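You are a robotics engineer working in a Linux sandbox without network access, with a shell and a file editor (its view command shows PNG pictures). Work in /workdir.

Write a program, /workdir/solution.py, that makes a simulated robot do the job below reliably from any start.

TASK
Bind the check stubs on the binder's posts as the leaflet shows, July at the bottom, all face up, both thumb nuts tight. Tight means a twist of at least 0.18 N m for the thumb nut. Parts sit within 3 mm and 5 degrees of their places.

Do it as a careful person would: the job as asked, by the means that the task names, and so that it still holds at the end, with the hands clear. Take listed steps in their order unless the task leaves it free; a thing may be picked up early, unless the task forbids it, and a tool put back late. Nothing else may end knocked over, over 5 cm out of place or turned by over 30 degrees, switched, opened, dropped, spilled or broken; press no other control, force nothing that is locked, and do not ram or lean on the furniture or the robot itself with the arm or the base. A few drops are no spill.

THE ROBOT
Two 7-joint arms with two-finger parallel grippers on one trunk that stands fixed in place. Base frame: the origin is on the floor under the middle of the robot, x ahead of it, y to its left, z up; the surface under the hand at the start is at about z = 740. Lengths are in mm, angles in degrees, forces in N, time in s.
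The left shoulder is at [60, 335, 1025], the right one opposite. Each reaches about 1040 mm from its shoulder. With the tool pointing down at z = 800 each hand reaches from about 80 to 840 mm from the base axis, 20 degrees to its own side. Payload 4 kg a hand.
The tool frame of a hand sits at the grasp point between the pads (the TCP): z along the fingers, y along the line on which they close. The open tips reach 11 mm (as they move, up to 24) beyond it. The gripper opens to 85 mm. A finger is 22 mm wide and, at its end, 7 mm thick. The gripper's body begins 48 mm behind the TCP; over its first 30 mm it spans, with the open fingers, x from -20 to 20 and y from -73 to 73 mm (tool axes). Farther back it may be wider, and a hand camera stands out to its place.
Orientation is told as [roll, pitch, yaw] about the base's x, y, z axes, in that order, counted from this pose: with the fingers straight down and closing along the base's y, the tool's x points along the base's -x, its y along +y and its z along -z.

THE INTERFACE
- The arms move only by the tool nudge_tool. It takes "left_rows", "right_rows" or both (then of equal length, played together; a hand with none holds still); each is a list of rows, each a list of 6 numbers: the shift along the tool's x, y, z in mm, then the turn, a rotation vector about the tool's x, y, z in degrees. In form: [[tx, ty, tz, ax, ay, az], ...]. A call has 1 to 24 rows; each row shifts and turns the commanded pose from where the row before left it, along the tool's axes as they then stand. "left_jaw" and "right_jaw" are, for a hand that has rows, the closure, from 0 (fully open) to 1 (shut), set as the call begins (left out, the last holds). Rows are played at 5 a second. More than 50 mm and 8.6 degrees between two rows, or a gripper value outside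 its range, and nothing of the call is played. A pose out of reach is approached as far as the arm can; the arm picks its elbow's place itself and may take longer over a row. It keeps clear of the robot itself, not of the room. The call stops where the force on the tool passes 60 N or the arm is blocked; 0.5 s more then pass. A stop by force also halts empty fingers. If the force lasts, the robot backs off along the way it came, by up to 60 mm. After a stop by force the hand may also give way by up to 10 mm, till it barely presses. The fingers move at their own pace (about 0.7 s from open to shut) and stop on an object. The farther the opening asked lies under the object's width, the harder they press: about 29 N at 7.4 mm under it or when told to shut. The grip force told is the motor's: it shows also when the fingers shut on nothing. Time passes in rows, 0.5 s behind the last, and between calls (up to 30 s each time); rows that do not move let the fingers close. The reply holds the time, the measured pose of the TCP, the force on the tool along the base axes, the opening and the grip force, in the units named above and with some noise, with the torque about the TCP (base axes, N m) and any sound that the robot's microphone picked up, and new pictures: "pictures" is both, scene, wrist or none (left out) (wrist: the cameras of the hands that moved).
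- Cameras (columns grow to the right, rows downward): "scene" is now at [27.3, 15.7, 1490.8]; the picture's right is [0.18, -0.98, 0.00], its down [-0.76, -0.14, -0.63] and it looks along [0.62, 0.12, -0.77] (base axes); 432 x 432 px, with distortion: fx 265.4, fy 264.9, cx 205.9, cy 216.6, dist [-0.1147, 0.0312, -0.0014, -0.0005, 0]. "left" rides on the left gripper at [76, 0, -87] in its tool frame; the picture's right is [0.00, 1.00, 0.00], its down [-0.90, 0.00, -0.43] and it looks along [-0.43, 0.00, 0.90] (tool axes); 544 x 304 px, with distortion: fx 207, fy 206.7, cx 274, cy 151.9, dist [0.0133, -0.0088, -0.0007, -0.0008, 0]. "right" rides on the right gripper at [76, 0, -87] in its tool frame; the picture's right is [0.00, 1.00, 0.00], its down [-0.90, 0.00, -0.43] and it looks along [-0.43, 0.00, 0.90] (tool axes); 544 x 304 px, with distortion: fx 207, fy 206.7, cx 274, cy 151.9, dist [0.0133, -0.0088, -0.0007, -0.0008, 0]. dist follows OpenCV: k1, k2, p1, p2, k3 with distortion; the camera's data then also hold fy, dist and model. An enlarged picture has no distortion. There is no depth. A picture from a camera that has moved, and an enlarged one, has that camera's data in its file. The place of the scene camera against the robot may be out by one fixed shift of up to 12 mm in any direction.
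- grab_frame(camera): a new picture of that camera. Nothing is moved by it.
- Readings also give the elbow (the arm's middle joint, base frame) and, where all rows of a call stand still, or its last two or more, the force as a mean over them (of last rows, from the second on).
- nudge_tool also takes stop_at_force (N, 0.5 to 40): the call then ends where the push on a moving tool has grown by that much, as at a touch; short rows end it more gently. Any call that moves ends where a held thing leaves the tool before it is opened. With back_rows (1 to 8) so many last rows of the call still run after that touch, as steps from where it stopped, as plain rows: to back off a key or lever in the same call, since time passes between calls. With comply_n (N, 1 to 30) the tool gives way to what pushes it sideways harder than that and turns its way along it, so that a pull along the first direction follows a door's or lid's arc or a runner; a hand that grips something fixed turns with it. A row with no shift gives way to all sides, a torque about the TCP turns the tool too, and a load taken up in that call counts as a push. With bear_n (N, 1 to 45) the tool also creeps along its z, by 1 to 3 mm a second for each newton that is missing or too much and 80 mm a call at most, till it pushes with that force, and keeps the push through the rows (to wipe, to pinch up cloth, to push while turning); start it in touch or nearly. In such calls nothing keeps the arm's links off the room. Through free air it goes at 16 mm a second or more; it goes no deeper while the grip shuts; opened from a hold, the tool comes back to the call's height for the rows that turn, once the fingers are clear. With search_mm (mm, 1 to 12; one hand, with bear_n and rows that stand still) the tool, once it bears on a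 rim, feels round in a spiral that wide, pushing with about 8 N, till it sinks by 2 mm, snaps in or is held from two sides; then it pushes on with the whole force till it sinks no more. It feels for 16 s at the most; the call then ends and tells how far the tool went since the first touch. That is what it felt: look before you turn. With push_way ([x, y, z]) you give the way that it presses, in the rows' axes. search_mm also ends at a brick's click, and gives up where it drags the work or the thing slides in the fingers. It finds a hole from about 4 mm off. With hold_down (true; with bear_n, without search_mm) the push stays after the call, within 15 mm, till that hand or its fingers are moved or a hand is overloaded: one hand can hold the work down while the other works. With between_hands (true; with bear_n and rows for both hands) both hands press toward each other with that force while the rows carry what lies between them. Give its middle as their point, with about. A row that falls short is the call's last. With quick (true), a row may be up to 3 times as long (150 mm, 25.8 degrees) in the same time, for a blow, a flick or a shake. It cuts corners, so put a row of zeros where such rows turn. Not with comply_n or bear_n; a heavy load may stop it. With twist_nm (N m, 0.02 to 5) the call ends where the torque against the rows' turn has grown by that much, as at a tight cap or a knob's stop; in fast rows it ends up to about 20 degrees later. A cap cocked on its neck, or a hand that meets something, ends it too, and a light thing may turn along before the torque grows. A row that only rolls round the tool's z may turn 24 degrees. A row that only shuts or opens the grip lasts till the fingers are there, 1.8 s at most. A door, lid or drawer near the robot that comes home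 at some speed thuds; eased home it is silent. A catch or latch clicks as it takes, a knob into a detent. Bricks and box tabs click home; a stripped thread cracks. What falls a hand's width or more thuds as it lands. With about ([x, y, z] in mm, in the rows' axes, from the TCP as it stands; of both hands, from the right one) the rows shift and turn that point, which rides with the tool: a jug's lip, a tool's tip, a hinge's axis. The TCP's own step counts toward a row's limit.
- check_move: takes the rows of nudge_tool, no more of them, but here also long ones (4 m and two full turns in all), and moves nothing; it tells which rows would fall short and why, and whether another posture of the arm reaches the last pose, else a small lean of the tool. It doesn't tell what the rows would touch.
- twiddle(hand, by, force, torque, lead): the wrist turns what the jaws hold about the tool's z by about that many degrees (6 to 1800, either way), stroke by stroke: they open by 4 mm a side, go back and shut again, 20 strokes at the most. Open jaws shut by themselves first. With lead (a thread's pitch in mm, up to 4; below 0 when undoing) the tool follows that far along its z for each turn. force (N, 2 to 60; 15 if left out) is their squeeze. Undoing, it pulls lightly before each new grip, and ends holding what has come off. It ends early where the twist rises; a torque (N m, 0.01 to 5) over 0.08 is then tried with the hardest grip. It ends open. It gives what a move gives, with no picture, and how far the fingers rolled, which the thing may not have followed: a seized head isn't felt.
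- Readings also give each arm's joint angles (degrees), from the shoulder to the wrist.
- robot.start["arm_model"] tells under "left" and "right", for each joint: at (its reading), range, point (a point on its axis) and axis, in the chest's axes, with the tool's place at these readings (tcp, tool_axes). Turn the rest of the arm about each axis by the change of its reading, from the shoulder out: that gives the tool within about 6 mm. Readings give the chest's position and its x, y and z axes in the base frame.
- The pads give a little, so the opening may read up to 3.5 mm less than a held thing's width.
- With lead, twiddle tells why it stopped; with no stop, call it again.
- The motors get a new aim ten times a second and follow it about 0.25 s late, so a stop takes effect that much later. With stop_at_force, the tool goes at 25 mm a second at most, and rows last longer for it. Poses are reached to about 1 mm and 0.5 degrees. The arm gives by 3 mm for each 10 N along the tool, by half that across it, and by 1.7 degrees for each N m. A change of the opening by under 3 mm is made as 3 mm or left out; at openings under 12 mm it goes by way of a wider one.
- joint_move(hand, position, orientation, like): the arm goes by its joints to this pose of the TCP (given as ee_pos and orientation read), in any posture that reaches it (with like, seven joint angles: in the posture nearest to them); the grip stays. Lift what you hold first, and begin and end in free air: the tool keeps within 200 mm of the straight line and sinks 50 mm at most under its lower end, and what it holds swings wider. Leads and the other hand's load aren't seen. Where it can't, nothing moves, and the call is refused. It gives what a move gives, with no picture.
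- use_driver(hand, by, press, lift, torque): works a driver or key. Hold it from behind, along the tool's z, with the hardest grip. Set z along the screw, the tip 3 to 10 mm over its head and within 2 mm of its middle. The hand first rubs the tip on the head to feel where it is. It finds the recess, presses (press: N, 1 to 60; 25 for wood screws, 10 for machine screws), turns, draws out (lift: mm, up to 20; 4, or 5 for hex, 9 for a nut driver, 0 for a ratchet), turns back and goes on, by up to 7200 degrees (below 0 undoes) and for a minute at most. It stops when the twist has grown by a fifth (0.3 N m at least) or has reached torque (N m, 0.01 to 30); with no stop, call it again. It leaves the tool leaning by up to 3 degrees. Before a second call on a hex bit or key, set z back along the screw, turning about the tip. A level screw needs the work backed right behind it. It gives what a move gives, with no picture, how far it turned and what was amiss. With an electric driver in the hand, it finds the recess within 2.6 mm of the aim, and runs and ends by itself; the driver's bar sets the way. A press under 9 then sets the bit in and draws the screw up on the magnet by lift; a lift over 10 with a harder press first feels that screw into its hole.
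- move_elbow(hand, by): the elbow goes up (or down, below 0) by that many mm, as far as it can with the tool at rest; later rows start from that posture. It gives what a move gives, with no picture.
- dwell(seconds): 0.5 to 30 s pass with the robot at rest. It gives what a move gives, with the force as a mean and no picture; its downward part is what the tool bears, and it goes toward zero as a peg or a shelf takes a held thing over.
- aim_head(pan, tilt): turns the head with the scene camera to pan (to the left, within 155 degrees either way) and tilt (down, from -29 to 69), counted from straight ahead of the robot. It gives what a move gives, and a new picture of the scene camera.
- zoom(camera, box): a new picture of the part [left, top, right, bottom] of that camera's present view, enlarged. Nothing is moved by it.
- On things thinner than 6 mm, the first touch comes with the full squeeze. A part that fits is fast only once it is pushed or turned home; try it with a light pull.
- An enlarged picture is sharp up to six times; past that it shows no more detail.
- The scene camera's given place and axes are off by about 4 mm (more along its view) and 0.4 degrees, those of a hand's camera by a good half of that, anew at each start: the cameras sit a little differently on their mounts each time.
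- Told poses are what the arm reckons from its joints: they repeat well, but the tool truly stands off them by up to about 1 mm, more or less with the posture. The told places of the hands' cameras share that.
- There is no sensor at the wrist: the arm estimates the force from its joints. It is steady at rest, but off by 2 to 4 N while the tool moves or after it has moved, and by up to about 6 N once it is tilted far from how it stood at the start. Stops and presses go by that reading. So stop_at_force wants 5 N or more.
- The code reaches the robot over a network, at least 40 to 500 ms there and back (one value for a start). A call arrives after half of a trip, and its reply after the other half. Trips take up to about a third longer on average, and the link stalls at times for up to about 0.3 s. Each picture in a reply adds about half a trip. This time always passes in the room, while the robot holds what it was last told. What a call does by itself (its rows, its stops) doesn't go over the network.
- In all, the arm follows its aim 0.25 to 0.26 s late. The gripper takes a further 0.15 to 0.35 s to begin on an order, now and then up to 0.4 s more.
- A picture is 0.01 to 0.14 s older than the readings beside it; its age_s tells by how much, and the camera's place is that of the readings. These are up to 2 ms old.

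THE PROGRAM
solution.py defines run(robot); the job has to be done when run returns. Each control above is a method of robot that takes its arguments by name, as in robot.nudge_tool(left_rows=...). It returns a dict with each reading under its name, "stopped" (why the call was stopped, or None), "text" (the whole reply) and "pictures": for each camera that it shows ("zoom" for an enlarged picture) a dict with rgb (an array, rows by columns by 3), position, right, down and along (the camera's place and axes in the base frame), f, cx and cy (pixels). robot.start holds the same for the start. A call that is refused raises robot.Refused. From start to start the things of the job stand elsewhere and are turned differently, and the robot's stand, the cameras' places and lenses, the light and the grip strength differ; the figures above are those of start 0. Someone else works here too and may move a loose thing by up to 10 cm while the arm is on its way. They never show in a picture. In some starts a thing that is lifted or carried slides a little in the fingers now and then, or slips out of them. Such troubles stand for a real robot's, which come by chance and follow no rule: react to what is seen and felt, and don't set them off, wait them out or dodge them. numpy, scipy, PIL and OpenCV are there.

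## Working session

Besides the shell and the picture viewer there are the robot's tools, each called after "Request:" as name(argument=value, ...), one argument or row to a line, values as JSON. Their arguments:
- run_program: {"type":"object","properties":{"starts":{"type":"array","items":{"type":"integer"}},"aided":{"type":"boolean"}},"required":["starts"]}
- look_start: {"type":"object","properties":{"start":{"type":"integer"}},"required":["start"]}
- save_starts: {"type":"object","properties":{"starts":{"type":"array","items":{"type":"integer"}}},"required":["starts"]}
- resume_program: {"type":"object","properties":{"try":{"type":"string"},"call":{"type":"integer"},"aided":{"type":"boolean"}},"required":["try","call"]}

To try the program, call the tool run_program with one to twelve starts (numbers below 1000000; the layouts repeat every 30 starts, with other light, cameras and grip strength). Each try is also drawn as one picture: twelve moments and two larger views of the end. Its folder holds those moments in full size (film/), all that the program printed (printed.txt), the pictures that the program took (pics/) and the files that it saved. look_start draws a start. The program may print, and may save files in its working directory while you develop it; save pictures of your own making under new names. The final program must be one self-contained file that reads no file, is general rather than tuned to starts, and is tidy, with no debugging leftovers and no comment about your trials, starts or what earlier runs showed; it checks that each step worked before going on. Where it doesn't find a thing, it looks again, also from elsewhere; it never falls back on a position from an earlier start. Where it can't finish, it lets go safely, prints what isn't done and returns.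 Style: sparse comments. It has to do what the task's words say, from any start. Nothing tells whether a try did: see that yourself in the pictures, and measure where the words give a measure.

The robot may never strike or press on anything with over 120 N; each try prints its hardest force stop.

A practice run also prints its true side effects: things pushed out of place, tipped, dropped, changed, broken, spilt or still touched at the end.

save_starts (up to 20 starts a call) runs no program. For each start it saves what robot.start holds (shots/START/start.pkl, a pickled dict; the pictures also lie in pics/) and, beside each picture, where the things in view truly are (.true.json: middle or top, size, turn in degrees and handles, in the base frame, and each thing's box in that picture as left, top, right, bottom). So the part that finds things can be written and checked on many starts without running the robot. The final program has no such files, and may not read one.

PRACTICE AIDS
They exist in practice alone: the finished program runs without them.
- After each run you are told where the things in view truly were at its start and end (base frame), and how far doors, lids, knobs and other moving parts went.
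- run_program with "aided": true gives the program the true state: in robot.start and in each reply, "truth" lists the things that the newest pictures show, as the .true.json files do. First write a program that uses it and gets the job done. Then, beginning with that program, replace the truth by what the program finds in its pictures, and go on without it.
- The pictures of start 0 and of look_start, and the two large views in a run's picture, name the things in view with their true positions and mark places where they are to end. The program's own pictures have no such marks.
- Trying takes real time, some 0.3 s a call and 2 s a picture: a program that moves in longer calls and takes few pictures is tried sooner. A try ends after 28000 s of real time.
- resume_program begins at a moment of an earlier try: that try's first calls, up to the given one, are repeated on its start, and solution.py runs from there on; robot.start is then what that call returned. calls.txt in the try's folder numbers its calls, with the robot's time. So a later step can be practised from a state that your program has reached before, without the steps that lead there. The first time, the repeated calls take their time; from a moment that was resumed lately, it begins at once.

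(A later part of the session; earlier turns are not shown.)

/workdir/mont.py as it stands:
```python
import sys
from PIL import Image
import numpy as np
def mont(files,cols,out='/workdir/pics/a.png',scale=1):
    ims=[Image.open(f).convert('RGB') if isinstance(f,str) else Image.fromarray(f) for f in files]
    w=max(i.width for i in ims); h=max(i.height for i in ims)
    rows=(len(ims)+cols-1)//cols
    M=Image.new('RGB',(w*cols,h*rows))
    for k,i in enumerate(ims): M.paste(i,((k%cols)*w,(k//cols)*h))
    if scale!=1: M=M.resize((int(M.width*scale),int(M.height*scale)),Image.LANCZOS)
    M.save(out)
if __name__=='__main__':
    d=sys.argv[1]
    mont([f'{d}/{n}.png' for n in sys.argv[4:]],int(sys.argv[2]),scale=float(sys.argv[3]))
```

Request:
run_program(
  starts=[1,2,4,5,6,7],
  aided=true,
)

```text
start 1: the program ran to its end; ended at 776 s after 555 calls; force stops 0; side effects: none; picture: runs/029_start1/film.png
truly, at the start (base frame, mm): binder back middle [428.0, 13.0, 790.0], turned 71.0 degrees; july stub bundle middle [403.0, -325.0, 757.0], turned -87.0 degrees; august stub bundle middle [328.0, 350.0, 757.0], turned -90.0 degrees; september stub bundle middle [308.0, -172.0, 757.0], turned -91.0 degrees; third quarter divider middle [420.0, 190.0, 753.0], turned -87.0 degrees; october stub bundle middle [420.0, 350.0, 757.0], turned -89.0 degrees; november stub bundle middle [311.0, -326.0, 757.0], turned -90.0 degrees; december stub bundle middle [328.0, 196.0, 757.0], turned -93.0 degrees; fourth quarter divider middle [401.0, -177.0, 753.0], turned -87.0 degrees; binder cover middle [512.0, 350.0, 754.0], turned -90.0 degrees; post washer middle [652.0, 302.0, 743.0], turned -130.0 degrees; post washer middle [509.0, 204.0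, 747.0], turned -105.0 degrees; thumb nut middle [627.0, -250.0, 747.0], turned -7.0 degrees; thumb nut middle [471.0, -265.0, 751.0], turned -76.0 degrees; right stub tray middle [402.0, -251.0, 746.0], turned -89.0 degrees; left stub tray middle [420.0, 270.0, 746.0], turned -90.0 degrees
truly, at the end (base frame, mm): binder back middle [428.0, 13.0, 790.0], turned 71.0 degrees; july stub bundle middle [428.0, 12.0, 753.0], turned 71.0 degrees; august stub bundle middle [427.0, 13.0, 764.0], turned 71.0 degrees; september stub bundle middle [428.0, 14.0, 775.0], turned 71.0 degrees; third quarter divider middle [420.0, 190.0, 753.0], turned -87.0 degrees; october stub bundle middle [420.0, 350.0, 757.0], turned -89.0 degrees; november stub bundle middle [311.0, -326.0, 757.0], turned -90.0 degrees; december stub bundle middle [328.0, 196.0, 757.0], turned -93.0 degrees; fourth quarter divider middle [462.0, -70.0, 750.0], turned 64.0 degrees; binder cover middle [512.0, 350.0, 754.0], turned -90.0 degrees; post washer middle [509.0, 204.0, 747.0], turned -105.0 degrees; thumb nut middle [627.0, -250.0, 747.0], turned -7.0 degrees; thumb nut middle [471.0, -265.0, 751.0], turned -76.0 degrees; right stub tray middle [402.0, -251.0, 746.0], turned -89.0 degrees; left stub tray middle [420.0, 270.0, 746.0], turned -90.0 degrees
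0 -90.0 0.00] [132.5 3.40 62.2 -2.13 0.24 8.91]  | right hand out of reach, approached as far as the arm can: row 2 (row 2: joint 6, 7 at its end (1 is at the shoulder); short by 36.0 mm and 2.0 degrees) | right joints allow a turn about the tool's z of: [360.0, 0.0]
Trying again: the arm fell short
 760.9 TROUBLE   TRUE [512.0 350.0 754.0 -90.0 0]
 766.1 SHORT [380.0 -440.0 1080.0 -90.0 0.00] [131.1 3.40 62.3 -2.13 0.23 9.01]  | right hand out of reach, approached as far as the arm can: row 2 (row 2: joint 6, 7 at its end (1 is at the shoulder); short by 36.0 mm and 2.0 degrees) | right joints allow a turn about the tool's z of: [360.0, 0.0]
 767.3 SHORT [380.0 -440.0 1080.0 -90.0 0.00] [130.2 2.40 62.1 -2.13 0.23 9.01]  | right hand out of reach, approached as far as the arm can: row 2 (row 2: joint 6, 7 at its end (1 is at the shoulder); short by 35.0 mm and 2.0 degrees) | right joints allow a turn about the tool's z of: [360.0, 0.0]
Trying again: the arm fell short
 767.3 TROUBLE   TRUE [512.0 350.0 754.0 -90.0 0]
 772.5 SHORT [380.0 -440.0 1080.0 -90.0 0.00] [129.4 2.00 61.6 -2.13 0.23 9.01]  | right hand out of reach, approached as far as the arm can: row 2 (row 2: joint 6, 7 at its end (1 is at the shoulder); short by 35.0 mm and 2.0 degrees) | right joints allow a turn about the tool's z of: [360.0, 0.0]
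GAVE UP cover the cover could not be put on
 772.5 GAVEUP   TRUE [512.0 350.0 754.0 -90.0 0]
 774.6 SHORT [380.0 -440.0 1080.0 -90.0 0.00] [129.2 0.70 60.5 -2.23 0.23 8.91]  | right hand out of reach, approached as far as the arm can: row 2 (row 2: joint 6, 7 at its end (1 is at the shoulder); short by 35.0 mm and 2.0 degrees) | right joints allow a turn about the tool's z of: [360.0, 0.0]
Stopped: the arm fell short
Not done: putting on the third quarter divider
Not done: putting on the October stubs
Not done: putting on the November stubs
Not done: putting on the December stubs
Not done: putting on the fourth quarter divider
Not done: putting on the cover
Not done: putting on the washer
Not done: putting on the washer
Not done: putting on the thumb nut
Not done: putting on the thumb nut
Not done: tightening a thumb nut
Not done: tightening a thumb nut
 775.8 SHORT [380.0 -440.0 1080.0 -90.0 0.00] [128.3 0.70 60.7 -2.13 0.23 9.01]  | right hand out of reach, approached as far as the arm can: row 2 (row 2: joint 6, 7 at its end (1 is at the shoulder); short by 35.0 mm and 2.0 degrees) | right joints allow a turn about the tool's z of: [360.0, 0.0]

start 2: the program ran to its end; ended at 1295 s after 762 calls; force stops 0; side effects: none; picture: runs/029_start2/film.png
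truly, at the start (base frame, mm): binder back middle [518.0, 96.0, 790.0], turned -145.0 degrees; july stub bundle middle [493.0, -247.0, 757.0], turned -89.0 degrees; august stub bundle middle [378.0, 447.0, 757.0], turned -92.0 degrees; september stub bundle middle [403.0, -92.0, 757.0], turned -93.0 degrees; third quarter divider middle [463.0, 284.0, 753.0], turned -89.0 degrees; october stub bundle middle [470.0, 443.0, 757.0], turned -91.0 degrees; november stub bundle middle [401.0, -246.0, 757.0], turned -92.0 degrees; december stub bundle middle [372.0, 293.0, 757.0], turned -95.0 degrees; fourth quarter divider middle [495.0, -99.0, 753.0], turned -89.0 degrees; binder cover middle [562.0, 440.0, 754.0], turned -92.0 degrees; post washer middle [564.0, 367.0, 747.0], turned -88.0 degrees; post washer middle [598.0, 326.0, 747.0], turned -63.0 degrees; thumb nut middle [571.0, -110.0, 751.0], turned 71.0 degrees; thumb nut middle [560.0, -274.0, 751.0], turned -88.0 degrees; left stub tray middle [466.0, 364.0, 746.0], turned -92.0 degrees; right stub tray middle [494.0, -173.0, 746.0], turned -91.0 degrees
truly, at the end (base frame, mm): binder back middle [518.0, 96.0, 790.0], turned -145.0 degrees; july stub bundle middle [518.0, 95.0, 753.0], turned -145.0 degrees; august stub bundle middle [517.0, 96.0, 764.0], turned -145.0 degrees; september stub bundle middle [518.0, 96.0, 775.0], turned -145.0 degrees; third quarter divider middle [512.0, 93.0, 782.0], turned -144.0 degrees; october stub bundle middle [517.0, 96.0, 788.0], turned -145.0 degrees; november stub bundle middle [518.0, 95.0, 799.0], turned -145.0 degrees; december stub bundle middle [518.0, 96.0, 810.0], turned -144.0 degrees; fourth quarter divider middle [513.0, 92.0, 817.0], turned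 -145.0 degrees; binder cover middle [517.0, 96.0, 820.0], turned -145.0 degrees; post washer middle [495.0, 137.0, 743.0], turned 132.0 degrees; thumb nut middle [466.0, -3.0, 753.0], turned 68.0 degrees; thumb nut middle [560.0, 106.0, 840.0], turned -49.0 degrees; left stub tray middle [466.0, 364.0, 746.0], turned -92.0 degrees; right stub tray middle [494.0, -173.0, 746.0], turned -91.0 degrees
DROP October stubs [462. 114. 895.]
Trying again: injected
 280.5 TROUBLE   TRUE [465.0 181.0 753.0 -145.0 8]
Trying again: the October stubs slipped out
 324.6 TROUBLE   TRUE [465.0 183.0 754.0 -145.0 8]
DROP November stubs [434. -55. 804.]
Trying again: injected
 404.3 TROUBLE   TRUE [421.0 -135.0 757.0 -124.0 7]
DROP cover [532. 341. 804.]
Trying again: injected
 612.0 TROUBLE   TRUE [552.0 404.0 754.0 -104.0 2]
DROP washer [511. 128. 896.]
Trying again: injected
 756.1 TROUBLE   TRUE [495.0 137.0 743.0 132.0 0] [560.0 106.0 825.0 -96.0 0]
Trying again: the washer is not to be seen
 864.8 TROUBLE   TRUE [495.0 137.0 743.0 132.0 0] [560.0 106.0 825.0 -96.0 0]
Trying again: the washer is not to be seen
 969.1 TROUBLE   TRUE [495.0 137.0 743.0 132.0 0] [560.0 106.0 825.0 -96.0 0]
GAVE UP washer the washer is not to be seen
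 980.6 GAVEUP   TRUE [495.0 137.0 743.0 132.0 0] [560.0 106.0 825.0 -96.0 0]
DROP thumb nut [460.  63. 898.]
Trying again: injected
1060.4 TROUBLE   TRUE [466.0 -3.00 753.0 68.0 145] [560.0 106.0 840.0 -49.0 0]
Trying again: the thumb nut is not to be seen
1174.5 TROUBLE   TRUE [466.0 -3.00 753.0 68.0 145] [560.0 106.0 840.0 -49.0 0]
Trying again: the thumb nut is not to be seen
1277.3 TROUBLE   TRUE [466.0 -3.00 753.0 68.0 145] [560.0 106.0 840.0 -49.0 0]
GAVE UP thumb nut the thumb nut is not to be seen
1288.7 GAVEUP   TRUE [466.0 -3.00 753.0 68.0 145] [560.0 106.0 840.0 -49.0 0]

start 4: the program ran to its end; ended at 1651 s after 899 calls; force stops 0; side effects: none; picture: runs/029_start4/film.png
truly, at the start (base frame, mm): binder back middle [624.0, -3.0, 790.0], turned -104.0 degrees; july stub bundle middle [570.0, -344.0, 757.0], turned -88.0 degrees; august stub bundle middle [478.0, 350.0, 757.0], turned -90.0 degrees; september stub bundle middle [478.0, -190.0, 757.0], turned -92.0 degrees; third quarter divider middle [570.0, 190.0, 753.0], turned -87.0 degrees; october stub bundle middle [570.0, 350.0, 757.0], turned -89.0 degrees; november stub bundle middle [478.0, -344.0, 757.0], turned -91.0 degrees; december stub bundle middle [478.0, 196.0, 757.0], turned -93.0 degrees; fourth quarter divider middle [570.0, -196.0, 753.0], turned -88.0 degrees; binder cover middle [662.0, 350.0, 754.0], turned -90.0 degrees; post washer middle [659.0, 125.0, 747.0], turned -164.0 degrees; post washer middle [733.0, 297.0, 743.0], turned 170.0 degrees; thumb nut middle [761.0, -307.0, 747.0], turned -86.0 degrees; thumb nut middle [681.0, -316.0, 751.0], turned -80.0 degrees; right stub tray middle [570.0, -270.0, 746.0], turned -90.0 degrees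; left stub tray middle [570.0, 270.0, 746.0], turned -90.0 degrees
truly, at the end (base frame, mm): binder back middle [625.0, -3.0, 790.0], turned -104.0 degrees; july stub bundle middle [625.0, -2.0, 753.0], turned -104.0 degrees; august stub bundle middle [625.0, -3.0, 764.0], turned -104.0 degrees; september stub bundle middle [625.0, -4.0, 775.0], turned -104.0 degrees; third quarter divider middle [624.0, -9.0, 782.0], turned -104.0 degrees; october stub bundle middle [625.0, -2.0, 788.0], turned -104.0 degrees; november stub bundle middle [625.0, -3.0, 799.0], turned -104.0 degrees; december stub bundle middle [625.0, -2.0, 810.0], turned -104.0 degrees; fourth quarter divider middle [623.0, -9.0, 817.0], turned -104.0 degrees; binder cover middle [626.0, -2.0, 820.0], turned -104.0 degrees; post washer middle [665.0, 119.0, 747.0], turned -155.0 degrees; post washer middle [734.0, 297.0, 743.0], turned 169.0 degrees; thumb nut middle [650.0, 32.0, 840.0], turned -66.0 degrees; thumb nut middle [631.0, -15.0, 829.0], turned -53.0 degrees; right stub tray middle [570.0, -270.0, 746.0], turned -90.0 degrees; left stub tray middle [573.0, 265.0, 746.0], turned -90.0 degrees
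6.0 137.0 755.0 -104.0 4]
Trying again: the way to the washer is blocked
 834.1 TROUBLE   TRUE [665.0 126.0 747.0 -163.0 0] [734.0 297.0 743.0 169.0 0]
Trying again: the way to the washer is blocked
 872.0 TROUBLE   TRUE [665.0 126.0 747.0 -163.0 0] [734.0 297.0 743.0 169.0 0]
Trying again: the way to the washer is blocked
 906.9 TROUBLE   TRUE [665.0 126.0 747.0 -163.0 0]
Trying again: the way to the washer is blocked
 939.9 TROUBLE   TRUE [665.0 126.0 747.0 -163.0 0] [734.0 297.0 743.0 169.0 0]
Trying again: the way to the washer is blocked
 973.0 TROUBLE   TRUE [665.0 126.0 747.0 -163.0 0] [734.0 297.0 743.0 169.0 0]
Trying again: no grip on the washer
1012.7 TROUBLE   TRUE [665.0 125.0 747.0 -162.0 0] [734.0 297.0 743.0 168.0 0]
Trying again: no grip on the washer
1055.0 TROUBLE   TRUE [664.0 127.0 747.0 -155.0 0] [734.0 297.0 743.0 168.0 0]
Trying again: the way to the washer is blocked
1092.1 TROUBLE   TRUE [661.0 120.0 747.0 -156.0 0] [734.0 297.0 743.0 169.0 0]
GAVE UP washer the washer could not be put on
1109.7 GAVEUP   TRUE [661.0 120.0 747.0 -156.0 0]
Trying again: the way to the washer is blocked
1127.3 TROUBLE   TRUE [661.0 120.0 747.0 -156.0 0]
Trying again: the way to the washer is blocked
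1163.3 TROUBLE   TRUE [661.0 120.0 747.0 -156.0 0]
Trying again: the way to the washer is blocked
1196.9 TROUBLE   TRUE [661.0 120.0 747.0 -156.0 0]
Trying again: the way to the washer is blocked
1234.5 TROUBLE   TRUE [661.0 120.0 747.0 -156.0 0] [734.0 297.0 743.0 169.0 0]
Trying again: the way to the washer is blocked
1271.6 TROUBLE   TRUE [661.0 120.0 747.0 -156.0 0] [734.0 297.0 743.0 169.0 0]
Trying again: no grip on the washer
1314.1 TROUBLE   TRUE [661.0 120.0 747.0 -156.0 0]
Trying again: the way to the washer is blocked
1352.4 TROUBLE   TRUE [661.0 120.0 747.0 -157.0 0]
Trying again: no grip on the washer
1391.0 TROUBLE   TRUE [665.0 119.0 747.0 -155.0 0]
GAVE UP washer the washer could not be put on
1407.7 GAVEUP   TRUE [665.0 119.0 747.0 -155.0 0]
DROP thumb nut [621.  52. 897.]
Trying again: injected
1436.9 TROUBLE   TRUE [630.0 -16.0 829.0 -53.0 0] [761.0 -307.0 747.0 -86.0 0]
Trying again: the thumb nut is not to be seen
1556.7 TROUBLE   TRUE [631.0 -15.0 829.0 -53.0 0] [650.0 32.0 840.0 -66.0 0]
Trying again: the thumb nut is not to be seen
1637.6 TROUBLE   TRUE [631.0 -15.0 829.0 -53.0 0] [650.0 32.0 840.0 -66.0 0]
GAVE UP thumb nut the thumb nut is not to be seen
1645.6 GAVEUP   TRUE [631.0 -15.0 829.0 -53.0 0] [650.0 32.0 840.0 -66.0 0]

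start 5: the program ran to its end; ended at 1500 s after 910 calls; force stops 0; side effects: none; picture: runs/029_start5/film.png
truly, at the start (base frame, mm): binder back middle [523.0, 31.0, 790.0], turned -21.0 degrees; july stub bundle middle [464.0, -334.0, 757.0], turned -89.0 degrees; august stub bundle middle [378.0, 350.0, 757.0], turned -90.0 degrees; september stub bundle middle [376.0, -178.0, 757.0], turned -93.0 degrees; third quarter divider middle [470.0, 190.0, 753.0], turned -87.0 degrees; october stub bundle middle [470.0, 350.0, 757.0], turned -89.0 degrees; november stub bundle middle [372.0, -332.0, 757.0], turned -92.0 degrees; december stub bundle middle [378.0, 196.0, 757.0], turned -93.0 degrees; fourth quarter divider middle [468.0, -186.0, 753.0], turned -89.0 degrees; binder cover middle [562.0, 350.0, 754.0], turned -90.0 degrees; post washer middle [546.0, 196.0, 747.0], turned 90.0 degrees; post washer middle [653.0, 250.0, 743.0], turned 40.0 degrees; thumb nut middle [579.0, -175.0, 751.0], turned -57.0 degrees; thumb nut middle [578.0, -359.0, 751.0], turned -125.0 degrees; right stub tray middle [466.0, -260.0, 746.0], turned -91.0 degrees; left stub tray middle [470.0, 270.0, 746.0], turned -90.0 degrees
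truly, at the end (base frame, mm): binder back middle [524.0, 32.0, 790.0], turned -22.0 degrees; july stub bundle middle [524.0, 33.0, 753.0], turned -22.0 degrees; august stub bundle middle [525.0, 32.0, 764.0], turned -21.0 degrees; september stub bundle middle [525.0, 32.0, 775.0], turned -21.0 degrees; third quarter divider middle [480.0, -10.0, 745.0], turned -21.0 degrees; october stub bundle middle [524.0, 33.0, 786.0], turned -22.0 degrees; november stub bundle middle [525.0, 32.0, 797.0], turned -22.0 degrees; december stub bundle middle [525.0, 31.0, 808.0], turned -21.0 degrees; fourth quarter divider middle [529.0, 29.0, 815.0], turned -22.0 degrees; binder cover middle [524.0, 32.0, 818.0], turned -22.0 degrees; post washer middle [493.0, 62.0, 823.0], turned 78.0 degrees; post washer middle [609.0, 231.0, 751.0], turned 36.0 degrees; thumb nut middle [567.0, 32.0, 840.0], turned -48.0 degrees; thumb nut middle [493.0, 62.0, 840.0], turned -83.0 degrees; left stub tray middle [470.0, 270.0, 746.0], turned -90.0 degrees; right stub tray middle [466.0, -260.0, 746.0], turned -91.0 degrees
Trying again: the July stubs slipped out
  85.5 TROUBLE   TRUE [465.0 -334.0 757.0 -89.0 0]
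DROP August stubs [446. 104. 892.]
Trying again: injected
 178.7 TROUBLE   TRUE [434.0 173.0 764.0 -20.0 6]
DROP September stubs [ 407. -148.  805.]
Trying again: injected
 263.9 TROUBLE   TRUE [390.0 -165.0 757.0 -79.0 3]
Trying again: stopped in row 11 (left hand): the held thing left the tool; the commanded pose is now the measured one
 370.2 TROUBLE   TRUE [480.0 -10.0 745.0 -21.0 9]
Trying again: the way to the third quarter divider is blocked
 411.8 TROUBLE   TRUE [480.0 -10.0 745.0 -21.0 9]
Trying again: the way to the third quarter divider is blocked
 443.1 TROUBLE   TRUE [480.0 -10.0 745.0 -21.0 9]
Trying again: the way to the third quarter divider is blocked
 474.1 TROUBLE   TRUE [480.0 -10.0 745.0 -21.0 9]
Trying again: the way to the third quarter divider is blocked
 502.7 TROUBLE   TRUE [480.0 -10.0 745.0 -21.0 9]
Trying again: the way to the third quarter divider is blocked
 531.3 TROUBLE   TRUE [480.0 -10.0 745.0 -21.0 9]
Trying again: the way to the third quarter divider is blocked
 562.7 TROUBLE   TRUE [480.0 -10.0 745.0 -21.0 9]
Trying again: the way to the third quarter divider is blocked
 591.3 TROUBLE   TRUE [480.0 -10.0 745.0 -21.0 9]
GAVE UP third quarter divider the third quarter divider could not be put on
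 606.0 GAVEUP   TRUE [480.0 -10.0 745.0 -21.0 9]
DROP October stubs [475.   1. 896.]
Trying again: injected
 638.6 TROUBLE   TRUE [478.0 109.0 756.0 0.00 6]
DROP November stubs [ 437. -121.  805.]
Trying again: injected
 753.6 TROUBLE   TRUE [417.0 -186.0 759.0 -45.0 2]
Trying again: stopped in row 9 (right hand): the held thing left the tool; the commanded pose is now the measured one
 896.0 TROUBLE   TRUE [491.0 -149.0 752.0 -43.0 6]
DROP washer [615. 177. 806.]
Trying again: injected
1114.0 TROUBLE   TRUE [492.0 61.0 823.0 78.0 0] [609.0 231.0 751.0 36.0 26]
Trying again: the washer is not to be seen
1220.1 TROUBLE   TRUE [492.0 61.0 823.0 78.0 0] [609.0 231.0 751.0 36.0 26]
Trying again: the washer is not to be seen
1335.8 TROUBLE   TRUE [492.0 61.0 823.0 78.0 0] [609.0 231.0 751.0 36.0 26]
GAVE UP washer the washer is not to be seen
1345.2 GAVEUP   TRUE [492.0 61.0 823.0 78.0 0] [609.0 231.0 751.0 36.0 26]
DROP thumb nut [ 569. -134.  805.]
Trying again: injected
1422.3 TROUBLE   TRUE [493.0 62.0 840.0 -83.0 0] [578.0 -171.0 751.0 -72.0 0]

start 6: the program ran to its end; ended at 1156 s after 675 calls; force stops 0; side effects: none; picture: runs/029_start6/film.png
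truly, at the start (base frame, mm): binder back middle [445.0, -84.0, 790.0], turned 32.0 degrees; july stub bundle middle [401.0, -448.0, 757.0], turned -84.0 degrees; august stub bundle middle [328.0, 250.0, 757.0], turned -90.0 degrees; september stub bundle middle [300.0, -300.0, 757.0], turned -88.0 degrees; third quarter divider middle [420.0, 90.0, 753.0], turned -87.0 degrees; october stub bundle middle [420.0, 250.0, 757.0], turned -89.0 degrees; november stub bundle middle [309.0, -453.0, 757.0], turned -87.0 degrees; december stub bundle middle [328.0, 96.0, 757.0], turned -93.0 degrees; fourth quarter divider middle [392.0, -300.0, 753.0], turned -84.0 degrees; binder cover middle [512.0, 250.0, 754.0], turned -90.0 degrees; post washer middle [590.0, 154.0, 743.0], turned -14.0 degrees; post washer middle [622.0, 229.0, 743.0], turned 52.0 degrees; thumb nut middle [596.0, -327.0, 747.0], turned -158.0 degrees; thumb nut middle [461.0, -439.0, 751.0], turned -131.0 degrees; left stub tray middle [420.0, 170.0, 746.0], turned -90.0 degrees; right stub tray middle [396.0, -374.0, 746.0], turned -86.0 degrees
truly, at the end (base frame, mm): binder back middle [445.0, -83.0, 790.0], turned 32.0 degrees; july stub bundle middle [445.0, -84.0, 753.0], turned 32.0 degrees; august stub bundle middle [446.0, -83.0, 764.0], turned 32.0 degrees; september stub bundle middle [445.0, -83.0, 775.0], turned 32.0 degrees; third quarter divider middle [450.0, -79.0, 782.0], turned 32.0 degrees; october stub bundle middle [446.0, -83.0, 788.0], turned 32.0 degrees; november stub bundle middle [445.0, -82.0, 799.0], turned 32.0 degrees; december stub bundle middle [461.0, -174.0, 752.0], turned 30.0 degrees; fourth quarter divider middle [451.0, -80.0, 806.0], turned 32.0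 degrees; binder cover middle [445.0, -82.0, 809.0], turned 32.0 degrees; post washer middle [471.0, -48.0, 814.0], turned -48.0 degrees; post washer middle [403.0, -90.0, 814.0], turned 19.0 degrees; thumb nut middle [403.0, -90.0, 840.0], turned -123.0 degrees; thumb nut middle [471.0, -48.0, 840.0], turned -69.0 degrees; right stub tray middle [396.0, -374.0, 746.0], turned -86.0 degrees; left stub tray middle [419.0, 170.0, 746.0], turned -90.0 degrees
DROP August stubs [341. 206. 805.]
Trying again: injected
 156.8 TROUBLE   TRUE [335.0 234.0 757.0 -78.0 0]
DROP third quarter divider [424.  49. 890.]
Trying again: injected
 310.2 TROUBLE   TRUE [428.0 88.0 750.0 30.0 6]
DROP December stubs [ 440. -140.  895.]
Trying again: injected
 540.5 TROUBLE   TRUE [461.0 -174.0 752.0 30.0 173]
Trying again: the way to the December stubs is blocked
 582.8 TROUBLE   TRUE [461.0 -174.0 752.0 30.0 173]
Trying again: the way to the December stubs is blocked
 602.2 TROUBLE   TRUE [461.0 -174.0 752.0 30.0 173]
Trying again: the way to the December stubs is blocked
 621.5 TROUBLE   TRUE [461.0 -174.0 752.0 30.0 173]
Trying again: the way to the December stubs is blocked
 641.4 TROUBLE   TRUE [461.0 -174.0 752.0 30.0 173]
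Trying again: the way to the December stubs is blocked
 660.9 TROUBLE   TRUE [461.0 -174.0 752.0 30.0 173]
Trying again: the way to the December stubs is blocked
 680.4 TROUBLE   TRUE [461.0 -174.0 752.0 30.0 173]
Trying again: the way to the December stubs is blocked
 699.6 TROUBLE   TRUE [461.0 -174.0 752.0 30.0 173]
GAVE UP December stubs the December stubs could not be put on
 708.6 GAVEUP   TRUE [461.0 -174.0 752.0 30.0 173]
DROP fourth quarter divider [ 397. -281.  805.]
Trying again: injected
 737.0 TROUBLE   TRUE [395.0 -296.0 753.0 -76.0 0]
DROP washer [514.  74. 805.]
Trying again: injected
 907.5 TROUBLE   TRUE [530.0 91.0 747.0 -34.0 0] [622.0 229.0 743.0 52.0 0]
Trying again: stopped in row 6 (right hand): the held thing left the tool; the commanded pose is now the measured one
1046.8 TROUBLE   TRUE [441.0 -358.0 751.0 -101.0 0] [596.0 -327.0 747.0 -158.0 0]

start 7: the program ran to its end; ended at 1366 s after 775 calls; force stops 0; side effects: none; picture: runs/029_start7/film.png
truly, at the start (base frame, mm): binder back middle [533.0, 62.0, 790.0], turned -160.0 degrees; july stub bundle middle [512.0, -273.0, 757.0], turned -89.0 degrees; august stub bundle middle [416.0, 395.0, 757.0], turned -92.0 degrees; september stub bundle middle [422.0, -118.0, 757.0], turned -93.0 degrees; third quarter divider middle [503.0, 232.0, 753.0], turned -89.0 degrees; october stub bundle middle [508.0, 392.0, 757.0], turned -91.0 degrees; november stub bundle middle [420.0, -272.0, 757.0], turned -92.0 degrees; december stub bundle middle [411.0, 241.0, 757.0], turned -95.0 degrees; fourth quarter divider middle [514.0, -125.0, 753.0], turned -89.0 degrees; binder cover middle [600.0, 389.0, 754.0], turned -92.0 degrees; post washer middle [664.0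, 226.0, 743.0], turned 109.0 degrees; post washer middle [742.0, 356.0, 743.0], turned 39.0 degrees; thumb nut middle [753.0, -276.0, 747.0], turned 123.0 degrees; thumb nut middle [608.0, -306.0, 751.0], turned 177.0 degrees; right stub tray middle [513.0, -199.0, 746.0], turned -91.0 degrees; left stub tray middle [506.0, 312.0, 746.0], turned -92.0 degrees
truly, at the end (base frame, mm): binder back middle [533.0, 62.0, 790.0], turned -160.0 degrees; july stub bundle middle [534.0, 61.0, 753.0], turned -160.0 degrees; september stub bundle middle [534.0, 61.0, 775.0], turned -160.0 degrees; october stub bundle middle [533.0, 61.0, 788.0], turned -160.0 degrees; november stub bundle middle [534.0, 61.0, 799.0], turned -160.0 degrees; fourth quarter divider middle [528.0, 59.0, 817.0], turned -160.0 degrees; binder cover middle [534.0, 62.0, 820.0], turned -160.0 degrees; post washer middle [502.0, 33.0, 825.0], turned 114.0 degrees; thumb nut middle [602.0, -256.0, 756.0], turned -30.0 degrees; thumb nut middle [577.0, 60.0, 840.0], turned -153.0 degrees; left stub tray middle [505.0, 312.0, 746.0], turned -92.0 degrees; right stub tray middle [513.0, -199.0, 746.0], turned -91.0 degrees
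Trying again: stopped in row 7 (left hand): the held thing left the tool; the commanded pose is now the measured one
 140.6 TROUBLE   TRUE [438.0 318.0 768.0 -120.0 0]
DROP September stubs [ 427. -101.  805.]
Trying again: injected
 245.7 TROUBLE   TRUE [424.0 -113.0 757.0 -104.0 0]
DROP October stubs [485.  92. 896.]
Trying again: injected
 405.8 TROUBLE   TRUE [491.0 176.0 760.0 -160.0 8]
Trying again: the way to the washer is blocked
 690.6 TROUBLE   TRUE [664.0 226.0 743.0 109.0 0] [742.0 356.0 743.0 39.0 0]
Trying again: the way to the washer is blocked
 717.6 TROUBLE   TRUE [664.0 226.0 743.0 109.0 0] [742.0 356.0 743.0 39.0 0]
Trying again: the way to the washer is blocked
 740.4 TROUBLE   TRUE [664.0 226.0 743.0 109.0 0] [742.0 356.0 743.0 39.0 0]
DROP washer [616.  59. 896.]
Trying again: injected
 782.0 TROUBLE   TRUE [640.0 79.0 743.0 126.0 0] [742.0 356.0 743.0 39.0 0]
DROP thumb nut [ 573. -108.  805.]
Trying again: injected
 940.4 TROUBLE   TRUE [587.0 -194.0 751.0 -173.0 0]
Trying again: stopped in row 5 (right hand): the held thing left the tool; the commanded pose is now the measured one
 999.2 TROUBLE   TRUE [587.0 -194.0 751.0 -173.0 0] [706.0 -281.0 747.0 117.0 0]
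DROP thumb nut [ 595. -173.  805.]
Trying again: injected
1099.7 TROUBLE   TRUE [577.0 60.0 840.0 -153.0 0] [602.0 -256.0 756.0 -30.0 90]
Trying again: the thumb nut is not to be seen
1234.3 TROUBLE   TRUE [577.0 60.0 840.0 -153.0 0] [602.0 -256.0 756.0 -30.0 90]
Trying again: the thumb nut is not to be seen
1348.1 TROUBLE   TRUE [577.0 60.0 840.0 -153.0 0] [602.0 -256.0 756.0 -30.0 90]
GAVE UP thumb nut the thumb nut is not to be seen
1359.7 GAVEUP   TRUE [577.0 60.0 840.0 -153.0 0] [602.0 -256.0 756.0 -30.0 90]
```

```bash
cd /workdir && grep -A7 "far washer" runs/029_start4/log.txt | grep -v "seated\|tip\|sight\|locate\|^--" | head -24 | cut -c1-140; echo; grep -A4 "far washer" runs/029_start7/log.txt | grep -v "seated\|tip\|sight\|locate\|^--" | head -12 | cut -c1-140; echo; grep -B12 -m1 "SHORT" runs/029_start1/log.txt | cut -c1-330
```

```text
 824.9 far washer [666.0 124.4 757.3 -1.50 0.25] v133
 828.9 near [664.4 124.8 750.3 -1.50 1.46] 0.80 0.76 v134
 834.1 down 6.86 [0.10 -0.10 -0.90] stopped in row 8 (left hand): the force on the tool changed by as much as was asked; the c 
 834.1 TROUBLE   TRUE [665.0 126.0 747.0 -163.0 0] [734.0 297.0 743.0 169.0 0]
 863.4 far washer [666.3 125.8 758.8 -1.49 1.54] v138
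 866.5 near [665.4 124.9 751.9 -1.50 0.20] 0.68 0.78 v139
 872.0 down 6.00 [0.20 0.80 0.40] stopped in row 9 (left hand): the force on the tool changed by as much as was asked; the c 
 872.0 TROUBLE   TRUE [665.0 126.0 747.0 -163.0 0] [734.0 297.0 743.0 169.0 0]
 897.8 far washer [665.6 124.2 755.9 0.00 1.00] v142
 901.7 near [664.6 124.9 750.1 0.01 1.66] 0.88 0.85 v143
 906.9 down 7.66 [0.50 1.20 0.30] stopped in row 8 (left hand): the force on the tool changed by as much as was asked; the c 
 906.9 TROUBLE   TRUE [665.0 126.0 747.0 -163.0 0]
 932.2 far washer [665.8 124.1 756.8 -1.49 1.25] v146
 934.8 near [664.8 124.7 750.5 -1.50 1.47] 0.86 0.82 v147
 939.9 down 7.16 [-0.50 1.50 1.90] stopped in row 7 (left hand): the force on the tool changed by as much as was asked; the c 
 939.9 TROUBLE   TRUE [665.0 126.0 747.0 -163.0 0] [734.0 297.0 743.0 169.0 0]
 965.0 far washer [665.7 124.4 758.1 -1.50 0.85] v150
 967.7 near [665.1 124.9 750.9 -1.50 0.46] 0.73 0.76 v151
 973.0 down 6.87 [1.10 0.70 0.50] stopped in row 8 (left hand): the force on the tool changed by as much as was asked; the c 
 973.0 TROUBLE   TRUE [665.0 126.0 747.0 -163.0 0] [734.0 297.0 743.0 169.0 0]
 998.3 far washer [663.8 125.3 755.3 -3.00 0.54] v154
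1003.2 near [664.7 125.5 752.6 -3.00 0.75] 0.92 0.67 v155
1008.8 down -1.45 [0.50 -1.00 0.30] - 
1012.7 shut 0.00 21.0 [0.10 1.20 5.10] 

 682.6 far washer [664.2 226.4 748.8 -1.50 1.00] v113
 685.9 near [663.7 226.9 745.1 -1.50 1.49] 0.93 0.99 v114
 690.6 down 11.6 [-2.10 0.60 1.60] stopped in row 5 (left hand): the force on the tool changed by as much as was asked; the c 
 690.6 TROUBLE   TRUE [664.0 226.0 743.0 109.0 0] [742.0 356.0 743.0 39.0 0]
 710.0 far washer [664.3 226.2 749.4 -0.01 1.47] v118
 712.8 near [663.9 226.5 746.7 -0.01 0.15] 0.93 1.00 v119
 717.6 down 10.8 [-1.50 1.20 0.60] stopped in row 6 (left hand): the force on the tool changed by as much as was asked; the c 
 717.6 TROUBLE   TRUE [664.0 226.0 743.0 109.0 0] [742.0 356.0 743.0 39.0 0]
 732.6 far washer [664.3 227.4 748.4 -1.51 1.31] v122
 735.5 near [663.6 227.3 746.6 -1.51 0.29] 0.94 0.90 v123
 740.4 down 10.7 [-1.90 0.40 1.60] stopped in row 6 (left hand): the force on the tool changed by as much as was asked; the c 
 740.4 TROUBLE   TRUE [664.0 226.0 743.0 109.0 0] [742.0 356.0 743.0 39.0 0]

 359.8 down -0.06 [-0.70 1.50 1.60] - 
 360.8 missed [316.5 -167.1 774.9 141.5 15.8] 251.7 [0.64 -0.82 3.69 -0.11 0.03 0.06]  | right hand out of reach, approached as far as the arm can: row 1 (row 1: joint 4 at its end (1 is at the shoulder); short by 4.0 mm and 0.0 degrees) | right joints allow a turn about the tool's z of: [190.0, -160.0]
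 363.0 shut 54.0 26.9 [0.00 -1.30 3.70] 
 371.8 tip [400.6 -18.8 840.0 70.8 0.00] 0.77 v059
 371.8 tip [426.5 57.0 840.0 70.8 0.00] 0.72 v060
 371.8 held [-0.10 0.03 -0.38 0.00 -0.52 -0.75] [0.78 0.78] v061
 376.0 held [-0.12 -0.33 0.00 -0.00 -0.73 0.04] [0.79 0.79] v062
 376.0 miss 0.67 
 379.1 held [-0.69 0.22 0.54 0.00 -0.08 0.07] [0.89] v063
 379.1 enter 0.62 4.89 [-0.70 0.09 -4.89 -0.00 0.00 -0.13] [-1.10 1.70 1.10] 
 383.4 low 0.70 [-0.60 -0.70 2.10] 54.0 - 
 387.8 seated [1.19 0.50 0.18 0.00 0.00 0.47] 0.95 [56.2 108.1 71.2] 0.14 1.10 v064
 391.0 SHORT [380.0 -440.0 1080.0 -90.0 0.00] [162.4 15.4 71.1 -0.31 0.18 6.90]  | right hand out of reach, approached as far as the arm can: row 10 (row 10: joint 6, 7 at its end (1 is at the shoulder); short by 30.0 mm and 1.0 degrees) | right joints allow a turn about the tool's z of: [360.0, 0.0]
```

```bash
cd /workdir && python3 - <<'E'
import glob
from mont import mont
g=lambda d,n: glob.glob(f'/workdir/runs/{d}/v{n:03d}_*.jpg')[0]
mont([g('029_start4',133),g('029_start4',134),g('029_start4',139),g('029_start7',113),g('029_start7',114),g('029_start7',119)],3,scale=1)
E
sed -n '/ 2[0-9][0-9]\.[0-9] /,/ 363.0/p' runs/029_start1/log.txt | grep -v "tip\|locate\|colour" | tail -32 | cut -c1-260
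```

```text
 740.3 SHORT [380.0 -440.0 1080.0 -90.0 0.00] [141.0 9.70 65.6 -1.73 0.27 8.51]  | right hand out of reach, approached as far as the arm can: row 2 (row 2: joint 6, 7 at its end (1 is at the shoulder); short by 38.0 mm and 2.0 degrees) | right joints allow a t
 740.3 missed [380.0 -440.0 1080.0 -90.0 0.00] 71.8 [0.00 0.00 0.00 -0.00 0.00 -0.00]  | right hand out of reach, approached as far as the arm can: row 2 (row 2: joint 6, 7 at its end (1 is at the shoulder); short by 38.0 mm and 2.0 degrees) | right joints all
 741.5 SHORT [380.0 -440.0 1080.0 -90.0 0.00] [138.9 8.60 65.5 -1.73 0.27 8.51]  | right hand out of reach, approached as far as the arm can: row 2 (row 2: joint 6, 7 at its end (1 is at the shoulder); short by 37.0 mm and 2.0 degrees) | right joints allow a t
 741.5 missed [380.0 -440.0 1080.0 -90.0 0.00] 71.8 [0.00 0.00 0.00 -0.00 0.00 -0.00]  | right hand out of reach, approached as far as the arm can: row 2 (row 2: joint 6, 7 at its end (1 is at the shoulder); short by 37.0 mm and 2.0 degrees) | right joints all
 741.5 TROUBLE   TRUE [512.0 350.0 754.0 -90.0 0]
 746.7 SHORT [380.0 -440.0 1080.0 -90.0 0.00] [137.9 7.80 64.7 -1.73 0.27 9.01]  | right hand out of reach, approached as far as the arm can: row 2 (row 2: joint 6, 7 at its end (1 is at the shoulder); short by 37.0 mm and 2.0 degrees) | right joints allow a t
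 746.7 missed [380.0 -440.0 1080.0 -90.0 0.00] 71.8 [0.00 0.00 0.00 -0.00 0.00 -0.00]  | right hand out of reach, approached as far as the arm can: row 2 (row 2: joint 6, 7 at its end (1 is at the shoulder); short by 37.0 mm and 2.0 degrees) | right joints all
 747.8 SHORT [380.0 -440.0 1080.0 -90.0 0.00] [136.2 6.20 64.3 -2.13 0.23 9.01]  | right hand out of reach, approached as far as the arm can: row 2 (row 2: joint 6, 7 at its end (1 is at the shoulder); short by 37.0 mm and 2.0 degrees) | right joints allow a t
 747.8 missed [380.0 -440.0 1080.0 -90.0 0.00] 71.8 [-0.00 0.00 0.00 -0.00 0.00 -0.00]  | right hand out of reach, approached as far as the arm can: row 2 (row 2: joint 6, 7 at its end (1 is at the shoulder); short by 37.0 mm and 2.0 degrees) | right joints al
 747.8 TROUBLE   TRUE [512.0 350.0 754.0 -90.0 0]
 753.1 SHORT [380.0 -440.0 1080.0 -90.0 0.00] [135.3 5.30 63.1 -2.23 0.23 8.91]  | right hand out of reach, approached as far as the arm can: row 2 (row 2: joint 6, 7 at its end (1 is at the shoulder); short by 36.0 mm and 2.0 degrees) | right joints allow a t
 753.1 missed [380.0 -440.0 1080.0 -90.0 0.00] 71.8 [0.00 0.00 0.00 -0.00 0.00 0.00]  | right hand out of reach, approached as far as the arm can: row 2 (row 2: joint 6, 7 at its end (1 is at the shoulder); short by 36.0 mm and 2.0 degrees) | right joints allo
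 754.4 SHORT [380.0 -440.0 1080.0 -90.0 0.00] [134.3 5.60 63.3 -2.13 0.24 8.91]  | right hand out of reach, approached as far as the arm can: row 2 (row 2: joint 6, 7 at its end (1 is at the shoulder); short by 36.0 mm and 2.0 degrees) | right joints allow a t
 754.4 missed [380.0 -440.0 1080.0 -90.0 0.00] 71.8 [-0.00 0.00 0.00 0.00 -0.00 -0.00]  | right hand out of reach, approached as far as the arm can: row 2 (row 2: joint 6, 7 at its end (1 is at the shoulder); short by 36.0 mm and 2.0 degrees) | right joints al
 754.4 TROUBLE   TRUE [512.0 350.0 754.0 -90.0 0]
 759.7 SHORT [380.0 -440.0 1080.0 -90.0 0.00] [133.1 4.30 63.2 -2.13 0.24 8.91]  | right hand out of reach, approached as far as the arm can: row 2 (row 2: joint 6, 7 at its end (1 is at the shoulder); short by 36.0 mm and 2.0 degrees) | right joints allow a t
 759.7 missed [380.0 -440.0 1080.0 -90.0 0.00] 71.8 [0.00 0.00 0.00 0.00 -0.00 -0.00]  | right hand out of reach, approached as far as the arm can: row 2 (row 2: joint 6, 7 at its end (1 is at the shoulder); short by 36.0 mm and 2.0 degrees) | right joints all
 760.9 SHORT [380.0 -440.0 1080.0 -90.0 0.00] [132.5 3.40 62.2 -2.13 0.24 8.91]  | right hand out of reach, approached as far as the arm can: row 2 (row 2: joint 6, 7 at its end (1 is at the shoulder); short by 36.0 mm and 2.0 degrees) | right joints allow a t
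 760.9 missed [380.0 -440.0 1080.0 -90.0 0.00] 71.8 [0.00 -0.00 0.00 0.00 -0.00 -0.00]  | right hand out of reach, approached as far as the arm can: row 2 (row 2: joint 6, 7 at its end (1 is at the shoulder); short by 36.0 mm and 2.0 degrees) | right joints al
 760.9 TROUBLE   TRUE [512.0 350.0 754.0 -90.0 0]
 766.1 SHORT [380.0 -440.0 1080.0 -90.0 0.00] [131.1 3.40 62.3 -2.13 0.23 9.01]  | right hand out of reach, approached as far as the arm can: row 2 (row 2: joint 6, 7 at its end (1 is at the shoulder); short by 36.0 mm and 2.0 degrees) | right joints allow a t
 766.1 missed [380.0 -440.0 1080.0 -90.0 0.00] 71.8 [-0.00 0.00 0.00 -0.00 0.00 -0.00]  | right hand out of reach, approached as far as the arm can: row 2 (row 2: joint 6, 7 at its end (1 is at the shoulder); short by 36.0 mm and 2.0 degrees) | right joints al
 767.3 SHORT [380.0 -440.0 1080.0 -90.0 0.00] [130.2 2.40 62.1 -2.13 0.23 9.01]  | right hand out of reach, approached as far as the arm can: row 2 (row 2: joint 6, 7 at its end (1 is at the shoulder); short by 35.0 mm and 2.0 degrees) | right joints allow a t
 767.3 missed [380.0 -440.0 1080.0 -90.0 0.00] 71.8 [-0.00 0.00 0.00 -0.00 0.00 -0.00]  | right hand out of reach, approached as far as the arm can: row 2 (row 2: joint 6, 7 at its end (1 is at the shoulder); short by 35.0 mm and 2.0 degrees) | right joints al
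 767.3 TROUBLE   TRUE [512.0 350.0 754.0 -90.0 0]
 772.5 SHORT [380.0 -440.0 1080.0 -90.0 0.00] [129.4 2.00 61.6 -2.13 0.23 9.01]  | right hand out of reach, approached as far as the arm can: row 2 (row 2: joint 6, 7 at its end (1 is at the shoulder); short by 35.0 mm and 2.0 degrees) | right joints allow a t
 772.5 missed [380.0 -440.0 1080.0 -90.0 0.00] 71.8 [0.00 0.00 0.00 -0.00 0.00 -0.00]  | right hand out of reach, approached as far as the arm can: row 2 (row 2: joint 6, 7 at its end (1 is at the shoulder); short by 35.0 mm and 2.0 degrees) | right joints all
 772.5 GAVEUP   TRUE [512.0 350.0 754.0 -90.0 0]
 774.6 SHORT [380.0 -440.0 1080.0 -90.0 0.00] [129.2 0.70 60.5 -2.23 0.23 8.91]  | right hand out of reach, approached as far as the arm can: row 2 (row 2: joint 6, 7 at its end (1 is at the shoulder); short by 35.0 mm and 2.0 degrees) | right joints allow a t
 774.6 missed [380.0 -440.0 1080.0 -90.0 0.00] 71.8 [0.00 0.00 -0.00 -0.00 0.00 0.00]  | right hand out of reach, approached as far as the arm can: row 2 (row 2: joint 6, 7 at its end (1 is at the shoulder); short by 35.0 mm and 2.0 degrees) | right joints all
 775.8 SHORT [380.0 -440.0 1080.0 -90.0 0.00] [128.3 0.70 60.7 -2.13 0.23 9.01]  | right hand out of reach, approached as far as the arm can: row 2 (row 2: joint 6, 7 at its end (1 is at the shoulder); short by 35.0 mm and 2.0 degrees) | right joints allow a t
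 775.8 missed [380.0 -440.0 1080.0 -90.0 0.00] 71.8 [-0.00 0.00 0.00 -0.00 0.00 -0.00]  | right hand out of reach, approached as far as the arm can: row 2 (row 2: joint 6, 7 at its end (1 is at the shoulder); short by 35.0 mm and 2.0 degrees) | right joints al
```

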